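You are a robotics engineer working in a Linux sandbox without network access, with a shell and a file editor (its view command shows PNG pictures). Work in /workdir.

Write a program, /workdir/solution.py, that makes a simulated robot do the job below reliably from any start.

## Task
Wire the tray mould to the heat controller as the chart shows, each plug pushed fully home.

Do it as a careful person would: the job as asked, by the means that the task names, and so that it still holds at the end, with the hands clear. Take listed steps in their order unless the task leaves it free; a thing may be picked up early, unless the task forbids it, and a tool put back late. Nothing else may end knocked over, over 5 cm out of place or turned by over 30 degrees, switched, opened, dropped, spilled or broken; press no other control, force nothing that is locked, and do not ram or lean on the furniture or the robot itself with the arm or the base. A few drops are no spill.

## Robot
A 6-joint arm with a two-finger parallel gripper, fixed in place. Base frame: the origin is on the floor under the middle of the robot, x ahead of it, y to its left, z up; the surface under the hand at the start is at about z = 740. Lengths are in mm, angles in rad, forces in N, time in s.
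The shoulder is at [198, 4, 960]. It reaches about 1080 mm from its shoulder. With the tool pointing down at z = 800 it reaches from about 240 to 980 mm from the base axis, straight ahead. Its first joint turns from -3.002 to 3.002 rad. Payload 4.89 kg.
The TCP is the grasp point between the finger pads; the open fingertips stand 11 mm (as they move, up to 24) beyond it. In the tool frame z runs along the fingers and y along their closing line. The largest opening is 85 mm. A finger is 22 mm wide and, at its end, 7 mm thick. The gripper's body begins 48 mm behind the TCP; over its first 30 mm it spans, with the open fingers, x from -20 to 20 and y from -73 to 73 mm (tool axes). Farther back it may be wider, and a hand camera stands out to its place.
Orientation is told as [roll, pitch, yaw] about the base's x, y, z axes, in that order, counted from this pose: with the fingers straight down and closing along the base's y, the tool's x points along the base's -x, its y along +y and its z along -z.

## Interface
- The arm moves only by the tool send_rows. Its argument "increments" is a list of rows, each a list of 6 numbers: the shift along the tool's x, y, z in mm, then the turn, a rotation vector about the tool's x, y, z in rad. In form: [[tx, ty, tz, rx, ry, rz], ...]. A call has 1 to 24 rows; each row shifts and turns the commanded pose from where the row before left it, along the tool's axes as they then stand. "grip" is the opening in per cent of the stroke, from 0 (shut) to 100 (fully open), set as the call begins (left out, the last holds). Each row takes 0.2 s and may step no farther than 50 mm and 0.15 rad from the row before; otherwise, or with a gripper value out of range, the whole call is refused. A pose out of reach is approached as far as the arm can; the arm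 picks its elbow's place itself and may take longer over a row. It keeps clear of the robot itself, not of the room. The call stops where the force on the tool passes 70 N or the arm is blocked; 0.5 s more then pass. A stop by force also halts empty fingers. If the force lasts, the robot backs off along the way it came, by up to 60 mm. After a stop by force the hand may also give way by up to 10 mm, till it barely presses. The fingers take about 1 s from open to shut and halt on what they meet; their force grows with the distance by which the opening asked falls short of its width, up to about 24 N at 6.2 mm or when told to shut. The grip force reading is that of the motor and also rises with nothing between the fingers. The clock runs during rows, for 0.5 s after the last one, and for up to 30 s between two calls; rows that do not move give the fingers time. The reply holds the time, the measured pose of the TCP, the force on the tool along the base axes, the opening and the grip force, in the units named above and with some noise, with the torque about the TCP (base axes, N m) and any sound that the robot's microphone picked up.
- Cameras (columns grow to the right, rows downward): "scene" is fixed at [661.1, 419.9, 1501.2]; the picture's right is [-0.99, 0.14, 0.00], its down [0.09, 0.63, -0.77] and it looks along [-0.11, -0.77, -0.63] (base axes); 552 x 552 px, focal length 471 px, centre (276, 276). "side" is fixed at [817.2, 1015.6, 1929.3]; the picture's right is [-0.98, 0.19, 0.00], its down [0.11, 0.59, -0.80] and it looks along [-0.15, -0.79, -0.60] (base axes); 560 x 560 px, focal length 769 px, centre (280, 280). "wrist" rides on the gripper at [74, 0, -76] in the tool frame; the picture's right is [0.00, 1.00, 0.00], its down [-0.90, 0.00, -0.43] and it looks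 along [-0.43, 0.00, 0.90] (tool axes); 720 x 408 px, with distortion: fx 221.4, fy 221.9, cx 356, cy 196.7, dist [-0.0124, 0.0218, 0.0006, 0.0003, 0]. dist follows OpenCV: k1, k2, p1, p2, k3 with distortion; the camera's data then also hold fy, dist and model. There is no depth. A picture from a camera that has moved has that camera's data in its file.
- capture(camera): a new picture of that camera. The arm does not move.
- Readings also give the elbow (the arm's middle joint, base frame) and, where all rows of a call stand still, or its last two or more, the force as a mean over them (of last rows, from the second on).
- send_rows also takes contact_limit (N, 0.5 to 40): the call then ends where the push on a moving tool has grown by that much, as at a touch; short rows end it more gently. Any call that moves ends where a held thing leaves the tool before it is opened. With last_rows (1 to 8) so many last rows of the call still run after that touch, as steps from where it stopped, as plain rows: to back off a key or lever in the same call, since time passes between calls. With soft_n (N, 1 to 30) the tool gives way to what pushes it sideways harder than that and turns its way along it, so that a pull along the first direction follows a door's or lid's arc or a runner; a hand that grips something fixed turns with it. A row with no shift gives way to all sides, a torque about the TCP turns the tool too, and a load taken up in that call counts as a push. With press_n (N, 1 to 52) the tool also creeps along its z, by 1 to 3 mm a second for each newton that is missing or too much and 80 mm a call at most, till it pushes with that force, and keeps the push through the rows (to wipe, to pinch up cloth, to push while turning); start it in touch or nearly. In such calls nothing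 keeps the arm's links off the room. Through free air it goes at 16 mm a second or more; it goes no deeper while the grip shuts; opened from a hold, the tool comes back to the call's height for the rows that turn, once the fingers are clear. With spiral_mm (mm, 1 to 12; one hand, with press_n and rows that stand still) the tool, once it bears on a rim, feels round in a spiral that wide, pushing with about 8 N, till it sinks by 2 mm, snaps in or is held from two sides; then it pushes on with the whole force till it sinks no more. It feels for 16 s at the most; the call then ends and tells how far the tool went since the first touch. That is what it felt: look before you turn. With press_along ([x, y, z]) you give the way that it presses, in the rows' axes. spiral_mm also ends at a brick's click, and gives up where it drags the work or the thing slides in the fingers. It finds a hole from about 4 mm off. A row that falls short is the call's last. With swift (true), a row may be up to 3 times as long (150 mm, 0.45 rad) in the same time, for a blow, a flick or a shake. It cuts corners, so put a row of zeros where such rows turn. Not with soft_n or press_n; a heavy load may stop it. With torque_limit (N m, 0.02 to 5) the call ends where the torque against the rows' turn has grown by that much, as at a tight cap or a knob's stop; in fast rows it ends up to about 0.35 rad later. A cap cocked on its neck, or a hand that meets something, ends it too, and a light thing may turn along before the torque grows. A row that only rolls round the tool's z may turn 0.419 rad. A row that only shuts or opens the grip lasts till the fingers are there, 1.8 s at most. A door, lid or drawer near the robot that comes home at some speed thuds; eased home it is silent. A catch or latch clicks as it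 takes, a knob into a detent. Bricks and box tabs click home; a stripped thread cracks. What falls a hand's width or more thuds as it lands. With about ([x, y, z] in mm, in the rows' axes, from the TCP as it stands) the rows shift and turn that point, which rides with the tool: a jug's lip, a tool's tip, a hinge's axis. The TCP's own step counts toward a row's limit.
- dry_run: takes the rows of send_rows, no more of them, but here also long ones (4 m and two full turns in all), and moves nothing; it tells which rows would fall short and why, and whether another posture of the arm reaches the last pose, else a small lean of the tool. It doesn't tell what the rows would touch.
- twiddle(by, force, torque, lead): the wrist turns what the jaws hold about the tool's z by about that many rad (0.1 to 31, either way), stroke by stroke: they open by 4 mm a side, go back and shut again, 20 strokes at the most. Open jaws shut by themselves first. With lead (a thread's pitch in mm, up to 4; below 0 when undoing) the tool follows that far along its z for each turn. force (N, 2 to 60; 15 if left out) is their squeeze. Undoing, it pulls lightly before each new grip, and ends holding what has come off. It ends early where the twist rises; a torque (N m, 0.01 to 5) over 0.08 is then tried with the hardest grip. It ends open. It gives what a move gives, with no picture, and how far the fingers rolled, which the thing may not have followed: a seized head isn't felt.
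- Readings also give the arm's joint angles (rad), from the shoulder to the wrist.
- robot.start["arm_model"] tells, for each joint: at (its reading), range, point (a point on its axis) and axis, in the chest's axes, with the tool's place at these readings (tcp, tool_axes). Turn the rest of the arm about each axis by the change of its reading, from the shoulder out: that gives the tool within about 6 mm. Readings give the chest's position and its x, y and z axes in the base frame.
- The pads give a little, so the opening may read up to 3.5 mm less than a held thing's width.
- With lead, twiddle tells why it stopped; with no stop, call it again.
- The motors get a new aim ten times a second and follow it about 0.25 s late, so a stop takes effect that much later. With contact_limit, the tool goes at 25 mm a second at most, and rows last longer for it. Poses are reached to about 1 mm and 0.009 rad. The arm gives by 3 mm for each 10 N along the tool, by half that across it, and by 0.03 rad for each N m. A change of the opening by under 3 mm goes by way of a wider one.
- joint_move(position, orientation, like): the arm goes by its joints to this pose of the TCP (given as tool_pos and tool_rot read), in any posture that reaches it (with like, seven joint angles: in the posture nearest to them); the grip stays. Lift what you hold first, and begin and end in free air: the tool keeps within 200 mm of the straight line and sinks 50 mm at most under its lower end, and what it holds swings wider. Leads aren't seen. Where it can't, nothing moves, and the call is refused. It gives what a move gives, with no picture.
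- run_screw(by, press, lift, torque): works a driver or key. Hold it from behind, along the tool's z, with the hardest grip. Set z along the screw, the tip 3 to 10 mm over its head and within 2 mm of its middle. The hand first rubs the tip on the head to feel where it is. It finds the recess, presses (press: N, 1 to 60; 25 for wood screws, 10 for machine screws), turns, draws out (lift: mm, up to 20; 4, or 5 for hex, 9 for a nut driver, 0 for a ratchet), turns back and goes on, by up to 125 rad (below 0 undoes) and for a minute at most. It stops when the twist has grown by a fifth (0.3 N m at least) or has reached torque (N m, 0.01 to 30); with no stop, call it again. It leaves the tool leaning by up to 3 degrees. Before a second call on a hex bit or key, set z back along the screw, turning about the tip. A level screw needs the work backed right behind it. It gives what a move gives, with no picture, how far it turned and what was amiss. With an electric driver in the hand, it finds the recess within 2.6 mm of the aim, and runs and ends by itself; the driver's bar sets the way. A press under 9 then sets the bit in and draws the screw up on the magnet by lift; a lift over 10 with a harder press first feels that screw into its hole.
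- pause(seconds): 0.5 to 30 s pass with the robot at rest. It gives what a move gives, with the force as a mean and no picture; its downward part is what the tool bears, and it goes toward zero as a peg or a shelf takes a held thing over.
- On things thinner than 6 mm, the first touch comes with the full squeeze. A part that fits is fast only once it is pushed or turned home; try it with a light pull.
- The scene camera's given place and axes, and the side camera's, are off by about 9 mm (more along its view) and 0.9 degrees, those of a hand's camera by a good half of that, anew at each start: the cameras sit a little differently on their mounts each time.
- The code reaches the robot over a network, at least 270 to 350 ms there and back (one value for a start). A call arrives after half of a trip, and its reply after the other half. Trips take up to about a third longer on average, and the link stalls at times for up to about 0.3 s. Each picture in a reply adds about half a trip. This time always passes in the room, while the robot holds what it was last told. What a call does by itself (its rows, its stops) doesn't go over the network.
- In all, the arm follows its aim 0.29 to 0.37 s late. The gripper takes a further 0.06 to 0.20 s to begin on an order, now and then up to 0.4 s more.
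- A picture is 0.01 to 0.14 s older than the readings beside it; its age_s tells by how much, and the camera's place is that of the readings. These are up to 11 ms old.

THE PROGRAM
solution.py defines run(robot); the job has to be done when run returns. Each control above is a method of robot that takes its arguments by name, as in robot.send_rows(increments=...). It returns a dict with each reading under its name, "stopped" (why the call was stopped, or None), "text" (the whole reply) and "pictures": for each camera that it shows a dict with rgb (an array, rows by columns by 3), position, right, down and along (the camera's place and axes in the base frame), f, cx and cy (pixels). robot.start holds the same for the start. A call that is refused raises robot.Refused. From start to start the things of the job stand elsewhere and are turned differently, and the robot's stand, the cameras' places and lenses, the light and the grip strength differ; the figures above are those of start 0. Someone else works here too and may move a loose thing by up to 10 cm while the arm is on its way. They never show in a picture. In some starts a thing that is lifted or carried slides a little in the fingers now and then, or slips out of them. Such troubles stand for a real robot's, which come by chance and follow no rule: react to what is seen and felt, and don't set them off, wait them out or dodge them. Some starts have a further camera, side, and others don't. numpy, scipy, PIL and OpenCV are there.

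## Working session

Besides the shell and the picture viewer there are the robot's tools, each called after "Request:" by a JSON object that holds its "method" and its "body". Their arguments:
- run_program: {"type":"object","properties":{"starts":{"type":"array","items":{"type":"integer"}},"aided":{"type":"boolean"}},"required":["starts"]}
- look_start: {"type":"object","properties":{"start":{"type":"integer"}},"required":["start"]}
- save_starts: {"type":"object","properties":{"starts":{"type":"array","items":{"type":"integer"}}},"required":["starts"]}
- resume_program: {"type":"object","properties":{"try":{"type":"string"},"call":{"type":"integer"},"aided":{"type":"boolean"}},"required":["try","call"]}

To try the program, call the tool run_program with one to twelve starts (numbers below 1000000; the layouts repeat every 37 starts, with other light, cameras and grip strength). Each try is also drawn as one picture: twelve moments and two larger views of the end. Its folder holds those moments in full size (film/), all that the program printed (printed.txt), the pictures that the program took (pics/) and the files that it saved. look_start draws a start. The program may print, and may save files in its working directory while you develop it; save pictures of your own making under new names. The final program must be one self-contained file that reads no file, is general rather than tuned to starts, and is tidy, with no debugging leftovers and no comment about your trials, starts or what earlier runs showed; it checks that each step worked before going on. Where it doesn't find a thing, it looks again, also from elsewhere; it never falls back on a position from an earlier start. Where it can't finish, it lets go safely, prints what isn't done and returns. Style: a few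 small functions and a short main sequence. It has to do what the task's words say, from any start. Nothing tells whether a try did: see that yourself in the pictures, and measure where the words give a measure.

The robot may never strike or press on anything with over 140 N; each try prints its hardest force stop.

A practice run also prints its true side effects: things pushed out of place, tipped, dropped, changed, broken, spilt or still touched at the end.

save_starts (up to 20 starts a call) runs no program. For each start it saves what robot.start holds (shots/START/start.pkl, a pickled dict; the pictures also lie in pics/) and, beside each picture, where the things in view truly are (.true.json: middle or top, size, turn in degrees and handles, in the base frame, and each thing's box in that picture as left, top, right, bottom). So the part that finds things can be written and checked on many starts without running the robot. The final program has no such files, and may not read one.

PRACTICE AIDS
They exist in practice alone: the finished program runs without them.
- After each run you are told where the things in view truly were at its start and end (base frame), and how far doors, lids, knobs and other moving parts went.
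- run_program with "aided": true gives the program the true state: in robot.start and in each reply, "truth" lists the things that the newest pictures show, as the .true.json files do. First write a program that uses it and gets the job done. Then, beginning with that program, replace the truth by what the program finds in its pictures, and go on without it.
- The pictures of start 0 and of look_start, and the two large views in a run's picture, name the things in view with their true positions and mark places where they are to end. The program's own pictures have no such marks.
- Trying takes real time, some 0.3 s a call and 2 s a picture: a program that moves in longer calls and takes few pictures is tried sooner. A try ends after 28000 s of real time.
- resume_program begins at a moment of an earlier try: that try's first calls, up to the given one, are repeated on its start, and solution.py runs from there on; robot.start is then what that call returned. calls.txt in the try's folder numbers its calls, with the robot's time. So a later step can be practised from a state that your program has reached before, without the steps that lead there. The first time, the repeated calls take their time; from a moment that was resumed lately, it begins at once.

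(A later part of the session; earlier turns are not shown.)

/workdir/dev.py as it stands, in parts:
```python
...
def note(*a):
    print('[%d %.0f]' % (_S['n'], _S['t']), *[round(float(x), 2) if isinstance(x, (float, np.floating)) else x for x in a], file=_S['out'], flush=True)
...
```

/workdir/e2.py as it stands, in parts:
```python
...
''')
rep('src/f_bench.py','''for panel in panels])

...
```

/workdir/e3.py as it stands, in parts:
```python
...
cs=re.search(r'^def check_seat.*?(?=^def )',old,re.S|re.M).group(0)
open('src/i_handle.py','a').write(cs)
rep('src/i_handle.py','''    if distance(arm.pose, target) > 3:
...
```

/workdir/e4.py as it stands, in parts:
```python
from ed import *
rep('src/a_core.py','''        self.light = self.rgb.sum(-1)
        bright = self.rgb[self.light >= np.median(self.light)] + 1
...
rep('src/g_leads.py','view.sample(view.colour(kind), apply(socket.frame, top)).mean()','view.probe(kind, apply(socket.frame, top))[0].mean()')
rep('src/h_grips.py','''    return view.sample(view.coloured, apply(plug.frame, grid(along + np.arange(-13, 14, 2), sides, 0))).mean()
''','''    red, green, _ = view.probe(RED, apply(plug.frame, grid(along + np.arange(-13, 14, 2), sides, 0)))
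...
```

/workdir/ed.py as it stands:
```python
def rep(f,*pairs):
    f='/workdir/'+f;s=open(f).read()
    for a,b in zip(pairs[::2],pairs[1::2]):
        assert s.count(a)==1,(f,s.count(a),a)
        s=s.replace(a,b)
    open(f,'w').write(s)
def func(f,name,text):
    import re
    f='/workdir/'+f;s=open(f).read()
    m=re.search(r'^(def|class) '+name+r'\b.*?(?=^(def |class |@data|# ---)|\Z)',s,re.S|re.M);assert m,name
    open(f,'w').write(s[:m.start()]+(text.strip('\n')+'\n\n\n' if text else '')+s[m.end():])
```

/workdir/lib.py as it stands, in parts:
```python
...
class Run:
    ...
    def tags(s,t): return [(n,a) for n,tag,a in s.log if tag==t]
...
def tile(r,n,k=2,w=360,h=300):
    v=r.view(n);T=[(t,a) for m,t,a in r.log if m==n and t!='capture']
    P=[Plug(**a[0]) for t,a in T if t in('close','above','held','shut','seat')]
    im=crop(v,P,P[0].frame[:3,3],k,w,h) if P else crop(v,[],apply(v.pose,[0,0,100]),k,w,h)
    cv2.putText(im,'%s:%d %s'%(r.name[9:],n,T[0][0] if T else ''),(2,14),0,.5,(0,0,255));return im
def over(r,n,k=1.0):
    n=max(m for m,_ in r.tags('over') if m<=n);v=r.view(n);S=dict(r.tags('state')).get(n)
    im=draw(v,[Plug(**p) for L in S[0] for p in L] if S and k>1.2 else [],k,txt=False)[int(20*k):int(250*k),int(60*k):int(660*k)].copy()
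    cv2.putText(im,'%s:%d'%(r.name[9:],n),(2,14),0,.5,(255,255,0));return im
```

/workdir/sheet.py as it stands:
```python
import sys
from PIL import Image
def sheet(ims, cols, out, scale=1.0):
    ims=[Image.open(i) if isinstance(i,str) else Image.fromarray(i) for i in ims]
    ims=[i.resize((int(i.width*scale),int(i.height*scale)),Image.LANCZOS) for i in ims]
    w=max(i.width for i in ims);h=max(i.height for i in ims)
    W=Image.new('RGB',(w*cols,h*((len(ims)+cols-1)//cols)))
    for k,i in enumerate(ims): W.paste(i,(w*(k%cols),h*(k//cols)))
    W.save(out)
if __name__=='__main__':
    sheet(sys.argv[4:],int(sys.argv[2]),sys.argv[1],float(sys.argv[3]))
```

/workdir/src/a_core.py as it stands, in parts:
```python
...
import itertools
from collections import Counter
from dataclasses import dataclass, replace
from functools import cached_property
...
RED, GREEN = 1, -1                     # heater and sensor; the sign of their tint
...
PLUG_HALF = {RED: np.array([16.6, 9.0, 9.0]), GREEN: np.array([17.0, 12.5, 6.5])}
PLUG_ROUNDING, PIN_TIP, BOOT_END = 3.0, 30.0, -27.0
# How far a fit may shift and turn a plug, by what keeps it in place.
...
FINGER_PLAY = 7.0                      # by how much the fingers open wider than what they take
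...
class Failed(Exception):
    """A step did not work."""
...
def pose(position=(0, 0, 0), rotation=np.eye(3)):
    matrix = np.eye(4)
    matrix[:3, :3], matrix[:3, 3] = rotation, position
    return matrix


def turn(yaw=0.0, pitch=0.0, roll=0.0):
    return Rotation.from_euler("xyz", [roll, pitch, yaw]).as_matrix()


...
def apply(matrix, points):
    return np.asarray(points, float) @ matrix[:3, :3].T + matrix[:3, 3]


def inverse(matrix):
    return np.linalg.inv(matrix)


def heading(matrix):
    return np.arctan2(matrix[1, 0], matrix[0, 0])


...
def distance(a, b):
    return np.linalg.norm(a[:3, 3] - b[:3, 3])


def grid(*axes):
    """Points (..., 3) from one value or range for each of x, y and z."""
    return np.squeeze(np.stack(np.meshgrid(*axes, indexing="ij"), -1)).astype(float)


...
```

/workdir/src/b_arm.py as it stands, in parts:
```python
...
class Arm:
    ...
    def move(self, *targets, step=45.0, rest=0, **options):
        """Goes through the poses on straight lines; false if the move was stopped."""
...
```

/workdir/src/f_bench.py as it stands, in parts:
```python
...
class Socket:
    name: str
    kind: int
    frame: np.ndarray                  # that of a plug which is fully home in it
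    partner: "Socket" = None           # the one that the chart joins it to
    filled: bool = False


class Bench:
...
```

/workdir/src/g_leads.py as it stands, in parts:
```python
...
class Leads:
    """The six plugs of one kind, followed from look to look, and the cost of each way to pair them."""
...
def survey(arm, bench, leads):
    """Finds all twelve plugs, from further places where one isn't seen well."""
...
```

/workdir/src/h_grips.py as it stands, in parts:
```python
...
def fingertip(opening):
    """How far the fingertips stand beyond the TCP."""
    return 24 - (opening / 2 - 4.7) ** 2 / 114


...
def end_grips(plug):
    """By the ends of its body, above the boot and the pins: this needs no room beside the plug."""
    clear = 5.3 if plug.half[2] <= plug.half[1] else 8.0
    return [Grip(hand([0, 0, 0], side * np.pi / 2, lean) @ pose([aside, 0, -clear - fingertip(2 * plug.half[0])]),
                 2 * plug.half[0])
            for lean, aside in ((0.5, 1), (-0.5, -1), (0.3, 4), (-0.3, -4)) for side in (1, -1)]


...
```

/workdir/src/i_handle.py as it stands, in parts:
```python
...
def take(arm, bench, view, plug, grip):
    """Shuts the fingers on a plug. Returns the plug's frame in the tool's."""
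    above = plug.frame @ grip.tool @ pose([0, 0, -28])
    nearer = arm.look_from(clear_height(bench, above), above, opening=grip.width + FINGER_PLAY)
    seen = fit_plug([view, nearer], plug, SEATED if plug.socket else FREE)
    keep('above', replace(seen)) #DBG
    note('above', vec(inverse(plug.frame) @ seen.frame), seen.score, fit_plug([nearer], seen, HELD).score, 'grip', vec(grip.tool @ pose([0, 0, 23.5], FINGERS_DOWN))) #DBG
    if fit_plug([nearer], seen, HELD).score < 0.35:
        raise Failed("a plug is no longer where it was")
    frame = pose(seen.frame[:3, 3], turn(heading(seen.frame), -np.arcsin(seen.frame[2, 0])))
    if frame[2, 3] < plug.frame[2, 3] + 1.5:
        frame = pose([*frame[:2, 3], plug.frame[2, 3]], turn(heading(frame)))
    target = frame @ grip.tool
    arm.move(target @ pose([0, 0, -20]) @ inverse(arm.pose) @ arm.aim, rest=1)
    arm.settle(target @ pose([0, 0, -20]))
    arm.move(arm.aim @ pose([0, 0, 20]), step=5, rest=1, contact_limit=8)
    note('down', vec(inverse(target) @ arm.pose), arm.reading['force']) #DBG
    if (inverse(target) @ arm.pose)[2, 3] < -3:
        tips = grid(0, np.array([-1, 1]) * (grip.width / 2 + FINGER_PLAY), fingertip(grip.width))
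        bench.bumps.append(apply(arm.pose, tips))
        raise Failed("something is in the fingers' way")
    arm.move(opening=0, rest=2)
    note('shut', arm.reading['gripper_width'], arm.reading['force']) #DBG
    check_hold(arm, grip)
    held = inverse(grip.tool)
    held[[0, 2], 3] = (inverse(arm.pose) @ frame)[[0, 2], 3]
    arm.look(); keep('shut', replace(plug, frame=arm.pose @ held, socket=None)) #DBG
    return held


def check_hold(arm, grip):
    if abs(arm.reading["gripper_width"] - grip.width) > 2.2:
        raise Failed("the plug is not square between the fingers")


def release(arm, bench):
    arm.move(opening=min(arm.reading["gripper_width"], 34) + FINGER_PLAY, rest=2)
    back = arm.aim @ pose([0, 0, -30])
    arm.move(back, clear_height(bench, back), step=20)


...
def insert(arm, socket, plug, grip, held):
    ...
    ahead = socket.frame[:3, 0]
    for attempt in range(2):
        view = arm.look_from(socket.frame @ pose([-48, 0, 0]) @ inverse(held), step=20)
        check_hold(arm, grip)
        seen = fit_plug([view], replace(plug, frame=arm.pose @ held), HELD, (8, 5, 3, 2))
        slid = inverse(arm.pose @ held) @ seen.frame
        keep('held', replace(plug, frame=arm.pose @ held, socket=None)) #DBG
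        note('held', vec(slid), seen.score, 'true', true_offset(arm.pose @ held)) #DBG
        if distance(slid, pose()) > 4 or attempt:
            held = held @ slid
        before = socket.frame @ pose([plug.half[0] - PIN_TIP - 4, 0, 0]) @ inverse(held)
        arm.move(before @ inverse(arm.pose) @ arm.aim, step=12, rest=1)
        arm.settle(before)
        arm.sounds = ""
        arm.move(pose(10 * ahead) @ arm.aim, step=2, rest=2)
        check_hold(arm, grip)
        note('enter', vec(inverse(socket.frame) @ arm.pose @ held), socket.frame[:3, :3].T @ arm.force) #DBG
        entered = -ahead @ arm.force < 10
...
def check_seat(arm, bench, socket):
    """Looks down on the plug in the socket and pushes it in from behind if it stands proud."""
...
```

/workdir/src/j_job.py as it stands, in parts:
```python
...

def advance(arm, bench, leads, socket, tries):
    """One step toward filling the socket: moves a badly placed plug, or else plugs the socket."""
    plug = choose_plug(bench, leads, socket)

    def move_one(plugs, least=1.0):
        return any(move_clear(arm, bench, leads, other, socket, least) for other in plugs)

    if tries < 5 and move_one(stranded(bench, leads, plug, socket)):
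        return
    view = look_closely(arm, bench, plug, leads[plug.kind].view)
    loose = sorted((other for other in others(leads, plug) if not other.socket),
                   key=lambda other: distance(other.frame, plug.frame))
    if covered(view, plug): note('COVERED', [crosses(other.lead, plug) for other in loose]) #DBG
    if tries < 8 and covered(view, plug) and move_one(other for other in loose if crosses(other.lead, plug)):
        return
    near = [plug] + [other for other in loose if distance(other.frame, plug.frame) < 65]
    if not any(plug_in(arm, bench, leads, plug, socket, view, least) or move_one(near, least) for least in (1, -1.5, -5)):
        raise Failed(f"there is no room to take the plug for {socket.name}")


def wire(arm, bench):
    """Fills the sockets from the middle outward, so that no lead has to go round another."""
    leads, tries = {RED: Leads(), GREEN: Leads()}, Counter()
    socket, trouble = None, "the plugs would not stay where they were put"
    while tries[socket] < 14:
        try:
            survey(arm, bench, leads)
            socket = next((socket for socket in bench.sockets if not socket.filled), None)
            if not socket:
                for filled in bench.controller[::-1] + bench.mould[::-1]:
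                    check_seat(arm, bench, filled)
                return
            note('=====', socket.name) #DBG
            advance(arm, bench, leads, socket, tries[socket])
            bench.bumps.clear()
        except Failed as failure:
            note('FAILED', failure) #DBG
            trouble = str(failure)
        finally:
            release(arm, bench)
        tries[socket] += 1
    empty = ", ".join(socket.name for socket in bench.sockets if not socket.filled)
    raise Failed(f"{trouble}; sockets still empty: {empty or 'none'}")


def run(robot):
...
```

View /workdir/v/a.png

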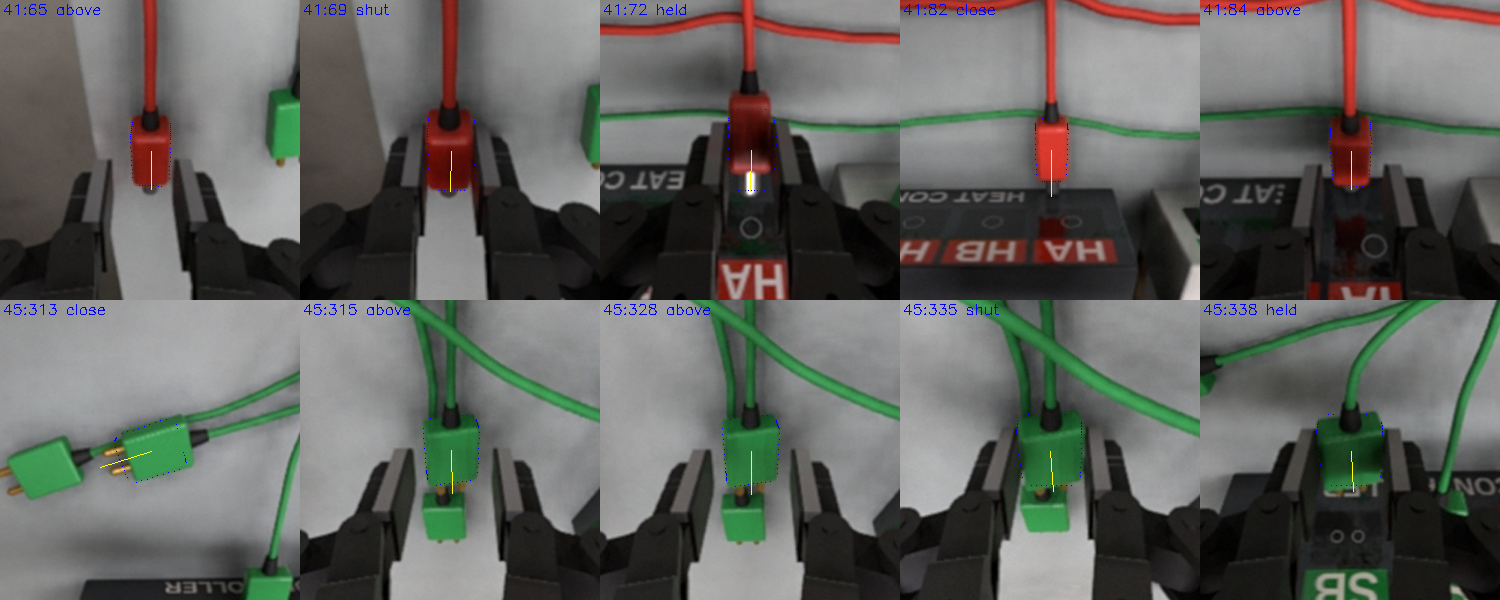

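```bash
cd /workdir && grep -h "] shut" runs/009_*/out.txt runs/010_*/out.txt | awk '{print $4}' | sort -n | uniq -c | awk '{printf "%s:%s ",$2,$1}'; cat > e5.py <<'E'
from ed import *
rep('src/f_bench.py','''    filled: bool = False
''','''    filled: bool = False
    tries: int = 0                     # steps spent on filling it
''')
rep('src/i_handle.py','''    frame = pose(seen.frame[:3, 3], turn(heading(seen.frame), -np.arcsin(seen.frame[2, 0])))
''','''    frame = seen.frame
''','''    if (inverse(target) @ arm.pose)[2, 3] < -3:
        tips = grid(0, np.array([-1, 1]) * (grip.width / 2 + FINGER_PLAY), fingertip(grip.width))
        bench.bumps.append(apply(arm.pose, tips))
        raise Failed("something is in the fingers' way")
    arm.move(opening=0, rest=2)
    note('shut', arm.reading['gripper_width'], arm.reading['force']) #DBG
    check_hold(arm, grip)
''','''    if (inverse(target) @ arm.pose)[2, 3] > -3:
        arm.move(opening=0, rest=2)
        note('shut', arm.reading['gripper_width'], arm.reading['force']) #DBG
    if not -3 < arm.reading["gripper_width"] - grip.width < 1.6:
        tips = grid(0, np.array([-1, 1]) * (grip.width / 2 + FINGER_PLAY), fingertip(grip.width))
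        bench.bumps.append(apply(arm.pose, tips))
        raise Failed("something is in the fingers' way")
''','''    if abs(arm.reading["gripper_width"] - grip.width) > 2.2:
        raise Failed("the plug is not square between the fingers")''','''    if abs(arm.reading["gripper_width"] - grip.width) > 3.5:
        raise Failed("a plug slipped from the fingers")''',
'''        if distance(slid, pose()) > 4 or attempt:
''','''        if socket.tries < 8 and (distance(slid, pose()) > 5 or seen.score < 0.7):
            raise Failed("a plug slid in the fingers")
        if distance(slid, pose()) > 4 or attempt:
''')
rep('src/j_job.py','def advance(arm, bench, leads, socket, tries):','def advance(arm, bench, leads, socket):','if tries < 5','if socket.tries < 6','if tries < 8','if socket.tries < 9')
func('src/j_job.py','wire','''
def wire(arm, bench):
    """Fills the sockets from the middle outward, so that no lead has to go round another."""
    leads, failures = {RED: Leads(), GREEN: Leads()}, 0
    trouble = "the plugs would not stay where they were put"
    while failures < 8 and max(socket.tries for socket in bench.sockets) < 20:
        try:
            survey(arm, bench, leads)
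            socket = next((socket for socket in bench.sockets if not socket.filled), None)
            if not socket:
                for filled in bench.controller[::-1] + bench.mould[::-1]:
                    check_seat(arm, bench, filled)
                return
            note('=====', socket.name) #DBG
            socket.tries += 1
            advance(arm, bench, leads, socket)
            bench.bumps, failures = [], 0
        except Failed as failure:
            note('FAILED', failure) #DBG
            trouble, failures = str(failure), failures + 1
        finally:
            release(arm, bench)
    empty = ", ".join(socket.name for socket in bench.sockets if not socket.filled)
    raise Failed(f"{trouble}; sockets still empty: {empty or 'none'}")
''')
rep('src/a_core.py','from collections import Counter\n','')
rep('src/h_grips.py','''pose([aside, 0, -clear - fingertip(2 * plug.half[0])]),
                 2 * plug.half[0])''','''pose([aside, 0, -clear - fingertip(PLUG_LENGTH)]), PLUG_LENGTH)''')
rep('src/a_core.py','PLUG_ROUNDING, PIN_TIP, BOOT_END = 3.0, 30.0, -27.0','PLUG_LENGTH, PLUG_ROUNDING, PIN_TIP, BOOT_END = 34.0, 3.0, 30.0, -27.0')
E
python e5.py; sh build.sh
```

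```text
17.7:2 17.8:8 17.9:21 18.0:17 18.1:17 18.2:6 18.3:4 18.4:2 18.5:1 24.5:2 24.6:5 24.7:13 24.8:12 24.9:15 25.0:12 25.1:6 25.2:17 25.3:7 25.4:2 25.7:1 26.3:1 26.5:1 26.7:2 27.3:1 33.7:2 33.8:1 33.9:16 34.0:9 34.1:13 34.2:8 34.3:2 
```

Request:
{"method": "run_program", "body": {"starts": [65,67,38,40,44,46,47,48,50,51,53], "aided": true}}

```text
start 65: the program ran to its end; ended at 844 s after 450 calls; force stops 0; side effects: none; picture: runs/011_start65/film.png
truly, at the start (base frame, mm): heater lead middle [486.0, -368.0, 744.0]; heater plug middle [696.0, -201.0, 749.0], turned -66.0 degrees; heater plug middle [337.0, -593.0, 749.0], turned 155.0 degrees; sensor lead middle [617.0, -340.0, 744.0]; sensor plug middle [792.0, -133.0, 746.0], turned -45.0 degrees; sensor plug middle [504.0, -583.0, 750.0], turned 169.0 degrees; heater lead middle [600.0, -504.0, 745.0]; heater plug middle [796.0, -318.0, 749.0], turned -37.0 degrees; heater plug middle [393.0, -679.0, 749.0], turned 141.0 degrees; sensor lead middle [653.0, -382.0, 743.0]; sensor plug middle [847.0, -188.0, 746.0], turned -45.0 degrees; sensor plug middle [460.0, -576.0, 746.0], turned 135.0 degrees; heater lead middle [666.0, -429.0, 744.0]; heater plug middle [858.0, -232.0, 749.0], turned -45.0 degrees; heater plug middle [487.0, -635.0, 749.0], turned 138.0 degrees; sensor lead middle [697.0, -458.0, 743.0]
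truly, at the end (base frame, mm): heater lead middle [640.0, -353.0, 760.0]; heater plug middle [785.0, -409.0, 782.0], turned -135.0 degrees; heater plug middle [694.0, -500.0, 782.0], turned -135.0 degrees; sensor lead middle [619.0, -399.0, 760.0]; sensor plug middle [754.0, -440.0, 782.0], turned -135.0 degrees; sensor plug middle [601.0, -593.0, 782.0], turned -135.0 degrees; heater lead middle [699.0, -357.0, 764.0]; heater plug middle [909.0, -285.0, 782.0], turned -57.0 degrees; heater plug middle [663.0, -531.0, 782.0], turned -135.0 degrees; sensor lead middle [611.0, -441.0, 760.0]; sensor plug middle [816.0, -378.0, 782.0], turned -135.0 degrees; sensor plug middle [539.0, -655.0, 782.0], turned -135.0 degrees; heater lead middle [661.0, -363.0, 755.0]; heater plug middle [847.0, -347.0, 782.0], turned -135.0 degrees; heater plug middle [632.0, -562.0, 782.0], turned -135.0 degrees; sensor lead middle [672.0, -417.0, 763.0]
All six leads are wired as the chart shows.

start 67: the program ran to its end; ended at 1054 s after 571 calls; force stops 0; side effects: none; picture: runs/011_start67/film.png
truly, at the start (base frame, mm): heater lead middle [509.0, -478.0, 745.0]; heater plug middle [711.0, -294.0, 749.0], turned -42.0 degrees; heater plug middle [312.0, -667.0, 749.0], turned 137.0 degrees; sensor lead middle [592.0, -318.0, 743.0]; sensor plug middle [783.0, -121.0, 746.0], turned -44.0 degrees; sensor plug middle [402.0, -515.0, 746.0], turned 136.0 degrees; heater lead middle [571.0, -397.0, 744.0]; heater plug middle [768.0, -205.0, 749.0], turned -45.0 degrees; heater plug middle [368.0, -579.0, 749.0], turned 121.0 degrees; sensor lead middle [730.0, -379.0, 743.0]; sensor plug middle [962.0, -238.0, 746.0], turned -58.0 degrees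; sensor plug middle [505.0, -529.0, 746.0], turned 132.0 degrees; heater lead middle [611.0, -466.0, 745.0]; heater plug middle [809.0, -279.0, 749.0], turned -56.0 degrees; heater plug middle [411.0, -654.0, 749.0], turned 133.0 degrees; sensor lead middle [658.0, -470.0, 747.0]
truly, at the end (base frame, mm): heater lead middle [601.0, -393.0, 759.0]; heater plug middle [750.0, -444.0, 782.0], turned -135.0 degrees; heater plug middle [659.0, -535.0, 782.0], turned -135.0 degrees; sensor lead middle [544.0, -456.0, 759.0]; sensor plug middle [719.0, -475.0, 782.0], turned -135.0 degrees; sensor plug middle [566.0, -628.0, 782.0], turned -135.0 degrees; heater lead middle [617.0, -400.0, 759.0]; heater plug middle [812.0, -382.0, 781.0], turned -135.0 degrees; heater plug middle [597.0, -597.0, 782.0], turned -135.0 degrees; sensor lead middle [634.0, -453.0, 759.0]; sensor plug middle [843.0, -351.0, 782.0], turned -135.0 degrees; sensor plug middle [534.0, -659.0, 782.0], turned -135.0 degrees; heater lead middle [667.0, -373.0, 760.0]; heater plug middle [874.0, -320.0, 782.0], turned -135.0 degrees; heater plug middle [628.0, -566.0, 782.0], turned -135.0 degrees; sensor lead middle [586.0, -485.0, 757.0]
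All six leads are wired as the chart shows.

start 38: the program ran to its end; ended at 886 s after 490 calls; force stops 0; side effects: none; picture: runs/011_start38/film.png
truly, at the start (base frame, mm): heater lead middle [556.0, -220.0, 745.0]; heater plug middle [763.0, -44.0, 749.0], turned -45.0 degrees; heater plug middle [345.0, -391.0, 749.0], turned 135.0 degrees; sensor lead middle [498.0, -300.0, 743.0]; sensor plug middle [707.0, -126.0, 747.0], turned -57.0 degrees; sensor plug middle [327.0, -512.0, 746.0], turned 147.0 degrees; heater lead middle [412.0, -347.0, 744.0]; heater plug middle [599.0, -146.0, 749.0], turned -45.0 degrees; heater plug middle [232.0, -554.0, 749.0], turned 142.0 degrees; sensor lead middle [658.0, -356.0, 743.0]; sensor plug middle [848.0, -159.0, 746.0], turned -42.0 degrees; sensor plug middle [474.0, -560.0, 750.0], turned 139.0 degrees; heater lead middle [492.0, -384.0, 744.0]; heater plug middle [679.0, -184.0, 749.0], turned -43.0 degrees; heater plug middle [304.0, -585.0, 749.0], turned 137.0 degrees; sensor lead middle [613.0, -423.0, 744.0]
truly, at the end (base frame, mm): heater lead middle [533.0, -319.0, 758.0]; heater plug middle [679.0, -374.0, 782.0], turned -135.0 degrees; heater plug middle [589.0, -464.0, 782.0], turned -135.0 degrees; sensor lead middle [479.0, -382.0, 759.0]; sensor plug middle [648.0, -405.0, 782.0], turned -135.0 degrees; sensor plug middle [495.0, -557.0, 782.0], turned -135.0 degrees; heater lead middle [597.0, -292.0, 765.0]; heater plug middle [804.0, -249.0, 782.0], turned -135.0 degrees; heater plug middle [557.0, -495.0, 782.0], turned -135.0 degrees; sensor lead middle [516.0, -414.0, 757.0]; sensor plug middle [710.0, -342.0, 782.0], turned -135.0 degrees; sensor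 plug middle [433.0, -619.0, 782.0], turned -135.0 degrees; heater lead middle [545.0, -333.0, 758.0]; heater plug middle [741.0, -311.0, 782.0], turned -135.0 degrees; heater plug middle [526.0, -526.0, 782.0], turned -135.0 degrees; sensor lead middle [565.0, -382.0, 758.0]
All six leads are wired as the chart shows.

start 40: the program ran to its end; ended at 779 s after 421 calls; force stops 0; side effects: none; picture: runs/011_start40/film.png
truly, at the start (base frame, mm): heater lead middle [487.0, -244.0, 744.0]; heater plug middle [684.0, -54.0, 749.0], turned -46.0 degrees; heater plug middle [289.0, -435.0, 749.0], turned 134.0 degrees; sensor lead middle [463.0, -345.0, 743.0]; sensor plug middle [638.0, -134.0, 746.0], turned -39.0 degrees; sensor plug middle [289.0, -557.0, 746.0], turned 143.0 degrees; heater lead middle [558.0, -283.0, 744.0]; heater plug middle [750.0, -87.0, 749.0], turned -43.0 degrees; heater plug middle [371.0, -484.0, 749.0], turned 139.0 degrees; sensor lead middle [583.0, -311.0, 743.0]; sensor plug middle [776.0, -117.0, 746.0], turned -45.0 degrees; sensor plug middle [389.0, -505.0, 746.0], turned 135.0 degrees; heater lead middle [601.0, -356.0, 744.0]; heater plug middle [791.0, -158.0, 749.0], turned -44.0 degrees; heater plug middle [411.0, -554.0, 749.0], turned 136.0 degrees; sensor lead middle [642.0, -382.0, 743.0]
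truly, at the end (base frame, mm): heater lead middle [567.0, -285.0, 760.0]; heater plug middle [715.0, -338.0, 782.0], turned -135.0 degrees; heater plug middle [624.0, -429.0, 782.0], turned -135.0 degrees; sensor lead middle [508.0, -351.0, 758.0]; sensor plug middle [683.0, -369.0, 782.0], turned -135.0 degrees; sensor plug middle [530.0, -522.0, 782.0], turned -135.0 degrees; heater lead middle [580.0, -297.0, 759.0]; heater plug middle [777.0, -276.0, 782.0], turned -135.0 degrees; heater plug middle [562.0, -491.0, 782.0], turned -135.0 degrees; sensor lead middle [541.0, -372.0, 763.0]; sensor plug middle [745.0, -307.0, 782.0], turned -135.0 degrees; sensor plug middle [468.0, -584.0, 782.0], turned -135.0 degrees; heater lead middle [635.0, -261.0, 757.0]; heater plug middle [839.0, -214.0, 782.0], turned -135.0 degrees; heater plug middle [593.0, -460.0, 782.0], turned -135.0 degrees; sensor lead middle [604.0, -348.0, 756.0]
All six leads are wired as the chart shows.

start 44: the program ran to its end; ended at 804 s after 437 calls; force stops 0; side effects: none; picture: runs/011_start44/film.png
truly, at the start (base frame, mm): heater lead middle [331.0, 408.0, 744.0]; heater plug middle [122.0, 585.0, 749.0], turned 50.0 degrees; heater plug middle [541.0, 231.0, 749.0], turned -130.0 degrees; sensor lead middle [256.0, 528.0, 743.0]; sensor plug middle [62.0, 721.0, 746.0], turned 45.0 degrees; sensor plug middle [450.0, 334.0, 746.0], turned -135.0 degrees; heater lead middle [288.0, 584.0, 744.0]; heater plug middle [108.0, 792.0, 749.0], turned 41.0 degrees; heater plug middle [467.0, 377.0, 749.0], turned -139.0 degrees; sensor lead middle [382.0, 504.0, 744.0]; sensor plug middle [184.0, 693.0, 749.0], turned 51.0 degrees; sensor plug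 middle [571.0, 306.0, 746.0], turned -136.0 degrees; heater lead middle [379.0, 586.0, 744.0]; heater plug middle [186.0, 782.0, 749.0], turned 45.0 degrees; heater plug middle [572.0, 391.0, 749.0], turned -135.0 degrees; sensor lead middle [394.0, 635.0, 743.0]
truly, at the end (base frame, mm): heater lead middle [287.0, 564.0, 759.0]; heater plug middle [338.0, 715.0, 782.0], turned -45.0 degrees; heater plug middle [429.0, 624.0, 782.0], turned -45.0 degrees; sensor lead middle [348.0, 512.0, 758.0]; sensor plug middle [369.0, 683.0, 782.0], turned -45.0 degrees; sensor plug middle [522.0, 530.0, 782.0], turned -45.0 degrees; heater lead middle [259.0, 634.0, 758.0]; heater plug middle [214.0, 839.0, 782.0], turned -45.0 degrees; heater plug middle [460.0, 593.0, 782.0], turned -45.0 degrees; sensor lead middle [369.0, 546.0, 758.0]; sensor plug middle [307.0, 745.0, 782.0], turned -45.0 degrees; sensor plug middle [584.0, 468.0, 782.0], turned -45.0 degrees; heater lead middle [318.0, 573.0, 758.0]; heater plug middle [276.0, 777.0, 782.0], turned -45.0 degrees; heater plug middle [491.0, 562.0, 782.0], turned -45.0 degrees; sensor lead middle [346.0, 602.0, 761.0]
All six leads are wired as the chart shows.

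start 46: the program ran to its end; ended at 850 s after 467 calls; force stops 0; side effects: none; picture: runs/011_start46/film.png
truly, at the start (base frame, mm): heater lead middle [450.0, -361.0, 744.0]; heater plug middle [627.0, -151.0, 749.0], turned -40.0 degrees; heater plug middle [273.0, -571.0, 749.0], turned 140.0 degrees; sensor lead middle [572.0, -281.0, 743.0]; sensor plug middle [762.0, -83.0, 746.0], turned -44.0 degrees; sensor plug middle [382.0, -478.0, 746.0], turned 136.0 degrees; heater lead middle [638.0, -322.0, 744.0]; heater plug middle [847.0, -144.0, 749.0], turned -50.0 degrees; heater plug middle [429.0, -500.0, 749.0], turned 130.0 degrees; sensor lead middle [519.0, -473.0, 743.0]; sensor plug middle [719.0, -285.0, 746.0], turned -47.0 degrees; sensor plug middle [327.0, -669.0, 746.0], turned 137.0 degrees; heater lead middle [616.0, -488.0, 745.0]; heater plug middle [776.0, -267.0, 749.0], turned -39.0 degrees; heater plug middle [421.0, -676.0, 749.0], turned 125.0 degrees; sensor lead middle [671.0, -405.0, 743.0]
truly, at the end (base frame, mm): heater lead middle [563.0, -360.0, 759.0]; heater plug middle [715.0, -409.0, 782.0], turned -135.0 degrees; heater plug middle [624.0, -499.0, 781.0], turned -135.0 degrees; sensor lead middle [513.0, -417.0, 758.0]; sensor plug middle [683.0, -440.0, 782.0], turned -135.0 degrees; sensor plug middle [530.0, -592.0, 782.0], turned -135.0 degrees; heater lead middle [635.0, -327.0, 758.0]; heater plug middle [839.0, -285.0, 782.0], turned -135.0 degrees; heater plug middle [593.0, -531.0, 782.0], turned -135.0 degrees; sensor lead middle [537.0, -444.0, 760.0]; sensor plug middle [745.0, -378.0, 782.0], turned -135.0 degrees; sensor plug middle [468.0, -655.0, 782.0], turned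 -135.0 degrees; heater lead middle [598.0, -365.0, 757.0]; heater plug middle [777.0, -347.0, 782.0], turned -135.0 degrees; heater plug middle [562.0, -562.0, 782.0], turned -135.0 degrees; sensor lead middle [605.0, -420.0, 756.0]
All six leads are wired as the chart shows.

start 47: the program ran to its end; ended at 794 s after 444 calls; force stops 0; side effects: none; picture: runs/011_start47/film.png
truly, at the start (base frame, mm): heater lead middle [547.0, -219.0, 744.0]; heater plug middle [745.0, -28.0, 749.0], turned -46.0 degrees; heater plug middle [349.0, -409.0, 749.0], turned 134.0 degrees; sensor lead middle [598.0, -256.0, 743.0]; sensor plug middle [792.0, -62.0, 746.0], turned -45.0 degrees; sensor plug middle [404.0, -450.0, 746.0], turned 135.0 degrees; heater lead middle [694.0, -237.0, 746.0]; heater plug middle [939.0, -114.0, 749.0], turned -61.0 degrees; heater plug middle [441.0, -342.0, 749.0], turned 110.0 degrees; sensor lead middle [652.0, -312.0, 743.0]; sensor plug middle [846.0, -119.0, 746.0], turned -45.0 degrees; sensor plug middle [459.0, -506.0, 746.0], turned 135.0 degrees; heater lead middle [554.0, -400.0, 745.0]; heater plug middle [786.0, -256.0, 749.0], turned -54.0 degrees; heater plug middle [325.0, -551.0, 749.0], turned 127.0 degrees; sensor lead middle [683.0, -415.0, 743.0]
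truly, at the end (base frame, mm): heater lead middle [633.0, -290.0, 760.0]; heater plug middle [785.0, -338.0, 782.0], turned -135.0 degrees; heater plug middle [695.0, -429.0, 782.0], turned -135.0 degrees; sensor lead middle [581.0, -350.0, 758.0]; sensor plug middle [754.0, -369.0, 782.0], turned -135.0 degrees; sensor plug middle [601.0, -522.0, 782.0], turned -135.0 degrees; heater lead middle [708.0, -271.0, 760.0]; heater plug middle [910.0, -214.0, 782.0], turned -135.0 degrees; heater plug middle [664.0, -460.0, 782.0], turned -135.0 degrees; sensor lead middle [627.0, -370.0, 759.0]; sensor plug middle [816.0, -307.0, 782.0], turned -135.0 degrees; sensor plug middle [539.0, -584.0, 782.0], turned -135.0 degrees; heater lead middle [642.0, -317.0, 758.0]; heater plug middle [847.0, -276.0, 782.0], turned -135.0 degrees; heater plug middle [632.0, -491.0, 782.0], turned -135.0 degrees; sensor lead middle [672.0, -346.0, 762.0]
All six leads are wired as the chart shows.

start 48: the program ran to its end; ended at 814 s after 439 calls; force stops 0; side effects: none; picture: runs/011_start48/film.png
truly, at the start (base frame, mm): heater lead middle [535.0, -184.0, 744.0]; heater plug middle [725.0, 14.0, 749.0], turned -44.0 degrees; heater plug middle [345.0, -382.0, 749.0], turned 136.0 degrees; sensor lead middle [598.0, -185.0, 743.0]; sensor plug middle [792.0, 8.0, 746.0], turned -45.0 degrees; sensor plug middle [404.0, -379.0, 746.0], turned 135.0 degrees; heater lead middle [569.0, -281.0, 744.0]; heater plug middle [750.0, -76.0, 749.0], turned -41.0 degrees; heater plug middle [387.0, -487.0, 749.0], turned 139.0 degrees; sensor lead middle [653.0, -241.0, 743.0]; sensor plug middle [847.0, -47.0, 746.0], turned -45.0 degrees; sensor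 plug middle [460.0, -434.0, 746.0], turned 135.0 degrees; heater lead middle [598.0, -339.0, 744.0]; heater plug middle [794.0, -147.0, 749.0], turned -46.0 degrees; heater plug middle [402.0, -531.0, 749.0], turned 134.0 degrees; sensor lead middle [699.0, -322.0, 743.0]
truly, at the end (base frame, mm): heater lead middle [640.0, -211.0, 760.0]; heater plug middle [785.0, -268.0, 782.0], turned -135.0 degrees; heater plug middle [695.0, -358.0, 782.0], turned -135.0 degrees; sensor lead middle [580.0, -279.0, 762.0]; sensor plug middle [754.0, -298.0, 782.0], turned -135.0 degrees; sensor plug middle [601.0, -451.0, 782.0], turned -135.0 degrees; heater lead middle [705.0, -188.0, 758.0]; heater plug middle [910.0, -143.0, 782.0], turned -135.0 degrees; heater plug middle [664.0, -389.0, 782.0], turned -135.0 degrees; sensor lead middle [613.0, -299.0, 759.0]; sensor plug middle [816.0, -236.0, 782.0], turned -135.0 degrees; sensor plug middle [539.0, -513.0, 782.0], turned -135.0 degrees; heater lead middle [645.0, -249.0, 758.0]; heater plug middle [847.0, -205.0, 782.0], turned -135.0 degrees; heater plug middle [632.0, -420.0, 782.0], turned -135.0 degrees; sensor lead middle [671.0, -275.0, 763.0]
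All six leads are wired as the chart shows.

start 50: the program ran to its end; ended at 779 s after 410 calls; force stops 0; side effects: none; picture: runs/011_start50/film.png
truly, at the start (base frame, mm): heater lead middle [426.0, -277.0, 744.0]; heater plug middle [620.0, -82.0, 749.0], turned -45.0 degrees; heater plug middle [232.0, -471.0, 749.0], turned 135.0 degrees; sensor lead middle [492.0, -291.0, 743.0]; sensor plug middle [686.0, -98.0, 746.0], turned -45.0 degrees; sensor plug middle [298.0, -485.0, 746.0], turned 135.0 degrees; heater lead middle [505.0, -336.0, 744.0]; heater plug middle [699.0, -143.0, 749.0], turned -45.0 degrees; heater plug middle [307.0, -527.0, 749.0], turned 133.0 degrees; sensor lead middle [500.0, -449.0, 743.0]; sensor plug middle [660.0, -226.0, 746.0], turned -37.0 degrees; sensor plug middle [344.0, -674.0, 746.0], turned 152.0 degrees; heater lead middle [463.0, -444.0, 745.0]; heater plug middle [682.0, -278.0, 749.0], turned -54.0 degrees; heater plug middle [237.0, -598.0, 749.0], turned 114.0 degrees; sensor lead middle [602.0, -423.0, 743.0]
truly, at the end (base frame, mm): heater lead middle [529.0, -323.0, 761.0]; heater plug middle [679.0, -374.0, 782.0], turned -135.0 degrees; heater plug middle [589.0, -464.0, 782.0], turned -135.0 degrees; sensor lead middle [478.0, -381.0, 758.0]; sensor plug middle [648.0, -404.0, 782.0], turned -135.0 degrees; sensor plug middle [495.0, -557.0, 782.0], turned -135.0 degrees; heater lead middle [544.0, -333.0, 758.0]; heater plug middle [741.0, -311.0, 782.0], turned -135.0 degrees; heater plug middle [526.0, -526.0, 782.0], turned -135.0 degrees; sensor lead middle [502.0, -393.0, 748.0]; sensor plug middle [710.0, -342.0, 782.0], turned -135.0 degrees; sensor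 plug middle [337.0, -599.0, 746.0], turned 153.0 degrees; heater lead middle [577.0, -323.0, 751.0]; heater plug middle [772.0, -171.0, 749.0], turned -42.0 degrees; heater plug middle [557.0, -495.0, 782.0], turned -135.0 degrees; sensor lead middle [583.0, -383.0, 750.0]
The wiring is not done: there is no room to take the plug for SB; sockets still empty: SB, H1, SC.

start 51: the program ran to its end; ended at 735 s after 417 calls; force stops 0; side effects: none; picture: runs/011_start51/film.png
truly, at the start (base frame, mm): heater lead middle [563.0, 95.0, 744.0]; heater plug middle [565.0, 369.0, 749.0], turned -1.0 degrees; heater plug middle [560.0, -180.0, 749.0], turned 179.0 degrees; sensor lead middle [599.0, 196.0, 743.0]; sensor plug middle [612.0, 470.0, 746.0], turned -3.0 degrees; sensor plug middle [586.0, -78.0, 746.0], turned 177.0 degrees; heater lead middle [617.0, 56.0, 744.0]; heater plug middle [631.0, 330.0, 749.0], turned -3.0 degrees; heater plug middle [604.0, -218.0, 749.0], turned 177.0 degrees; sensor lead middle [682.0, 142.0, 743.0]; sensor plug middle [682.0, 416.0, 746.0], turned 0.0 degrees; sensor plug middle [682.0, -132.0, 746.0], turned -180.0 degrees; heater lead middle [710.0, 64.0, 744.0]; heater plug middle [716.0, 339.0, 749.0], turned -1.0 degrees; heater plug middle [704.0, -210.0, 749.0], turned 179.0 degrees; sensor lead middle [770.0, 138.0, 743.0]
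truly, at the end (base frame, mm): heater lead middle [668.0, 149.0, 764.0]; heater plug middle [794.0, 304.0, 782.0], turned -90.0 degrees; heater plug middle [794.0, 0.0, 782.0], turned -90.0 degrees; sensor lead middle [658.0, 63.0, 759.0]; sensor plug middle [794.0, 173.0, 782.0], turned -90.0 degrees; sensor plug middle [794.0, -44.0, 782.0], turned -90.0 degrees; heater lead middle [653.0, 147.0, 758.0]; heater plug middle [794.0, 216.0, 782.0], turned -90.0 degrees; heater plug middle [794.0, 88.0, 782.0], turned -90.0 degrees; sensor lead middle [695.0, 70.0, 763.0]; sensor plug middle [794.0, 260.0, 782.0], turned -90.0 degrees; sensor plug middle [794.0, -132.0, 782.0], turned -90.0 degrees; heater lead middle [682.0, 215.0, 757.0]; heater plug middle [794.0, 392.0, 782.0], turned -90.0 degrees; heater plug middle [794.0, 44.0, 782.0], turned -90.0 degrees; sensor lead middle [722.0, 131.0, 758.0]
All six leads are wired as the chart shows.

start 53: the program ran to its end; ended at 847 s after 463 calls; force stops 0; side effects: none; picture: runs/011_start53/film.png
truly, at the start (base frame, mm): heater lead middle [483.0, -305.0, 744.0]; heater plug middle [672.0, -106.0, 749.0], turned -44.0 degrees; heater plug middle [294.0, -505.0, 749.0], turned 137.0 degrees; sensor lead middle [527.0, -327.0, 743.0]; sensor plug middle [721.0, -133.0, 746.0], turned -45.0 degrees; sensor plug middle [334.0, -520.0, 746.0], turned 135.0 degrees; heater lead middle [578.0, -341.0, 744.0]; heater plug middle [773.0, -147.0, 749.0], turned -45.0 degrees; heater plug middle [384.0, -535.0, 749.0], turned 135.0 degrees; sensor lead middle [536.0, -478.0, 743.0]; sensor plug middle [697.0, -265.0, 746.0], turned -58.0 degrees; sensor plug middle [387.0, -707.0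, 746.0], turned 146.0 degrees; heater lead middle [600.0, -410.0, 745.0]; heater plug middle [789.0, -213.0, 749.0], turned -40.0 degrees; heater plug middle [409.0, -606.0, 749.0], turned 138.0 degrees; sensor lead middle [683.0, -411.0, 743.0]
truly, at the end (base frame, mm): heater lead middle [565.0, -357.0, 760.0]; heater plug middle [714.0, -409.0, 782.0], turned -135.0 degrees; heater plug middle [624.0, -500.0, 782.0], turned -135.0 degrees; sensor lead middle [509.0, -421.0, 759.0]; sensor plug middle [683.0, -440.0, 782.0], turned -135.0 degrees; sensor plug middle [530.0, -592.0, 782.0], turned -135.0 degrees; heater lead middle [634.0, -329.0, 759.0]; heater plug middle [839.0, -285.0, 782.0], turned -135.0 degrees; heater plug middle [593.0, -531.0, 782.0], turned -135.0 degrees; sensor lead middle [540.0, -440.0, 760.0]; sensor plug middle [745.0, -378.0, 782.0], turned -135.0 degrees; sensor plug middle [468.0, -655.0, 782.0], turned -135.0 degrees; heater lead middle [583.0, -384.0, 756.0]; heater plug middle [777.0, -347.0, 782.0], turned -135.0 degrees; heater plug middle [562.0, -562.0, 782.0], turned -135.0 degrees; sensor lead middle [598.0, -416.0, 766.0]
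All six leads are wired as the chart shows.
```

```bash
cd /workdir; python summ.py '011_*'
```

```text
011_start38 g40 snaps 12 S3 HA H3 HB S2 mE mE HC H2 SA mv mE S1 mE SB mv H1 SC
011_start40 g39 snaps 12 S3 HA H3 HB S2 HC mE H2 SA S1 mE mE SB H1 mE SC
011_start44 g24 snaps 12 S3 HA H3 HB S2 HC DROP172 F172(ipped from the fingers) H2 mE mE SA S1 mE DROP292 F292(ipped from the fingers) mE SB H1 SC
011_start46 g32 snaps 12 S3 HA H3 HB S2 HC mE mE mE mE H2 F274(ug slid in the fingers) SA S1 mE SB H1 SC
011_start47 g36 snaps 12 S3 HA H3 HB S2 mv HC H2 mE SA S1 mE SB m7.0 mB F323(is in the fingers' way) m7.13 mE H1 SC
011_start48 g28 snaps 12 S3 HA H3 HB S2 HC H2 mE SA S1 mE mE SB mE H1 SC
011_start50 g36 snaps 9 S3 HA H3 HB S2 HC H2 SA S1 mE mE SB mE F324(o take the plug for SB) F336(o take the plug for SB) F348(o take the plug for SB) F360(o take the plug for SB) F372(o take the plug for SB) F384(o take the plug for SB) F396(o take the plug for SB) F408(o take the plug for SB)
011_start51 g40 snaps 12 S3 HA H3 HB S2 HC mE H2 SA S1 mE mE SB H1 SC
011_start53 g32 snaps 12 S3 HA H3 HB S2 mE HC mE H2 SA mv S1 mE SB H1 SC
011_start65 g41 snaps 12 S3 HA H3 HB mE S2 HC mE H2 mv mE SA S1 mE SB H1 SC
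011_start67 g36 snaps 12 S3 HA H3 m5.85 HB S2 mE mv F198(no longer where it was) cov204 mv mv way262(0.04) mE HC mv H2 SA mv S1 mE SB DROP460 F460(ipped from the fingers) H1 SC
```

```bash
cd /workdir && grep -v "push\|eased" runs/011_start50/out.txt | sed -n '/===== SB/,$p' | head -18; echo; grep -B6 -A3 FAILED runs/011_start47/out.txt; echo; grep "^\[\(19[0-9]\|20[0-9]\|26[0-4]\) " runs/011_start67/out.txt; cat > t16.py <<'E'
from lib import *
r=Run('011_start50');s=Run('011_start65');q=Run('011_start67');u=Run('011_start47')
def last(r,t,n): return max(m for m,_ in r.tags(t) if m<=n)
T=lambda x,t,n:tile(x,last(x,t,n),1.5,300,230)
ims=[over(r,296),over(r,324),np.hstack([T(r,'close',324),T(s,'seat',999)]),over(q,194),over(q,260),np.hstack([T(q,'close',198),T(q,'above',198)]),over(u,320),np.hstack([T(u,'close',323),T(u,'above',323)]),np.hstack([T(q,'close',204),T(q,'close',262)])]
sheet(ims,3,'v/a.png')
E
python t16.py
```

```text
[298 580] ===== SB
[298 580] MARGIN 17.25
[300 586] close [ -38.6 -254.6    6.5   -0.    -0.   -83.9] 6.5 0.91 0.98 0.44 way 2.59
[302 589] close [ -38.7 -254.5    6.5   -0.    -0.   -83.6] 6.5 0.96 0.98 0.44 way 2.51
[304 591] close [ -50.7 -315.1    6.5    0.    -0.   -72.7] 6.5 0.97 1.0 0.41 way 2.39
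[304 591] MOVE from [ -50.7 -315.1] to [ -95.7 -315.1] width 34.0 least 1
[306 595] above [-0.2 -0.1  0.2  0.9 -0.5 -1.9] 1.0 1.0 grip [ -0.   -3.    3.4  22.5 -22.5  88. ]
[308 599] down [ 0.  -0.   0.4  0.3 -0.1  0.1] [-0.6, -0.5, -0.5]
[309 601] shut 33.9 [-0.4, 0.0, 0.2]
[316 613] pairing 1 kept 2 17.45 traced 2 3.07 min score 0.91
[316 613] pairing -1 kept 4 17.25 traced 4 12.75 min score 0.87
[316 613] ===== SB
[316 613] MARGIN 26.97
[318 620] close [ -38.8 -254.4    6.5   -0.    -0.   -83.9] 6.5 0.96 0.98 0.44 way 2.55
[320 622] close [ -38.6 -254.8    6.5   -0.    -0.   -83.9] 6.5 0.99 0.99 0.44 way 2.54
[322 624] close [ -38.5 -254.8    6.5   -0.    -0.   -83.7] 6.5 0.99 0.99 0.47 way 2.52
[324 626] close [ -38.6 -254.8    6.5   -0.    -0.   -83.8] 6.5 0.99 0.98 0.46 way 2.55
[324 626] FAILED there is no room to take the plug for SB

[316 575] close [ -96.9 -259.3    6.5    0.    -0.1  -80.2] 6.5 0.81 0.92 0.47 way 2.55
[318 577] close [ -97.  -259.4    6.5    0.    -0.   -80. ] 6.5 0.8 0.93 0.47 way 2.55
[318 577] MOVE from [ -97.  -259.4] to [-187.  -229.4] width 8.0 least 1
[320 582] above [ 0.   1.   0.2  2.  -1.   1.3] 0.69 0.61 grip [-30.    0.   -2.8   0.  -11.5   0. ]
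[322 586] down [-0.4  0.2 -0.4  0.2  0.1 -0.3] [0.9, -0.4, -0.5]
[323 588] shut 3.0 [0.2, 1.9, 7.3]
[323 588] FAILED something is in the fingers' way
[327 596] pairing 1 kept 2 17.45 traced 2 11.94 min score 0.89
[327 596] pairing -1 kept 4 7.0 traced 4 0.51 min score 0.78
[327 596] ===== SB

[196 354] pairing 1 kept 2 13.55 traced 2 7.44 min score 0.59
[196 354] pairing -1 kept 2 13.86 traced 2 52.14 min score 0.81
[196 354] ===== S2
[198 359] FAILED a plug is no longer where it was
[202 366] pairing 1 kept 2 8.68 traced 2 8.07 min score 0.58
[202 366] pairing -1 kept 2 21.34 traced 2 51.56 min score 0.78
[202 366] ===== S2
[204 372] close [-147.2  281.4    6.5   -0.    -0.    10.5] 6.5 0.42 0.44 0.3 way 0.89
[204 372] COVERED [np.False_, np.True_, np.False_, np.False_, np.False_, np.False_, np.False_]
[206 374] close [-143.3  249.     9.    -0.2   -0.1  101. ] 9.0 0.66 0.64 0.64 way 1.26
[206 374] MOVE from [-143.3  249. ] to [-98.3 249. ] width 18.0 least 1.0
[208 379] above [-4.4  0.3  2.4 -2.5 -2.1 -0.4] 0.68 0.89 grip [ -1.1   0.   -4.5   0.  -14.3   0. ]
[260 481] close [-213.8  283.8    6.5    0.     0.1  101.4] 6.5 0.6 0.38 0.32 way 2.28
[262 483] close [-218.4  284.4   12.5    0.1    0.1   85.2] 12.5 0.82 0.28 0.4 way 0.04
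[262 483] MOVE from [-218.4  284.4] to [-278.4  254.4] width 34.0 least 1
[264 486] above [-0.8 -1.  10.8 39.1  9.2 12. ] 0.86 0.98 grip [ -0.    5.9   5.7 -13.5 -13.5 -89.3]
```

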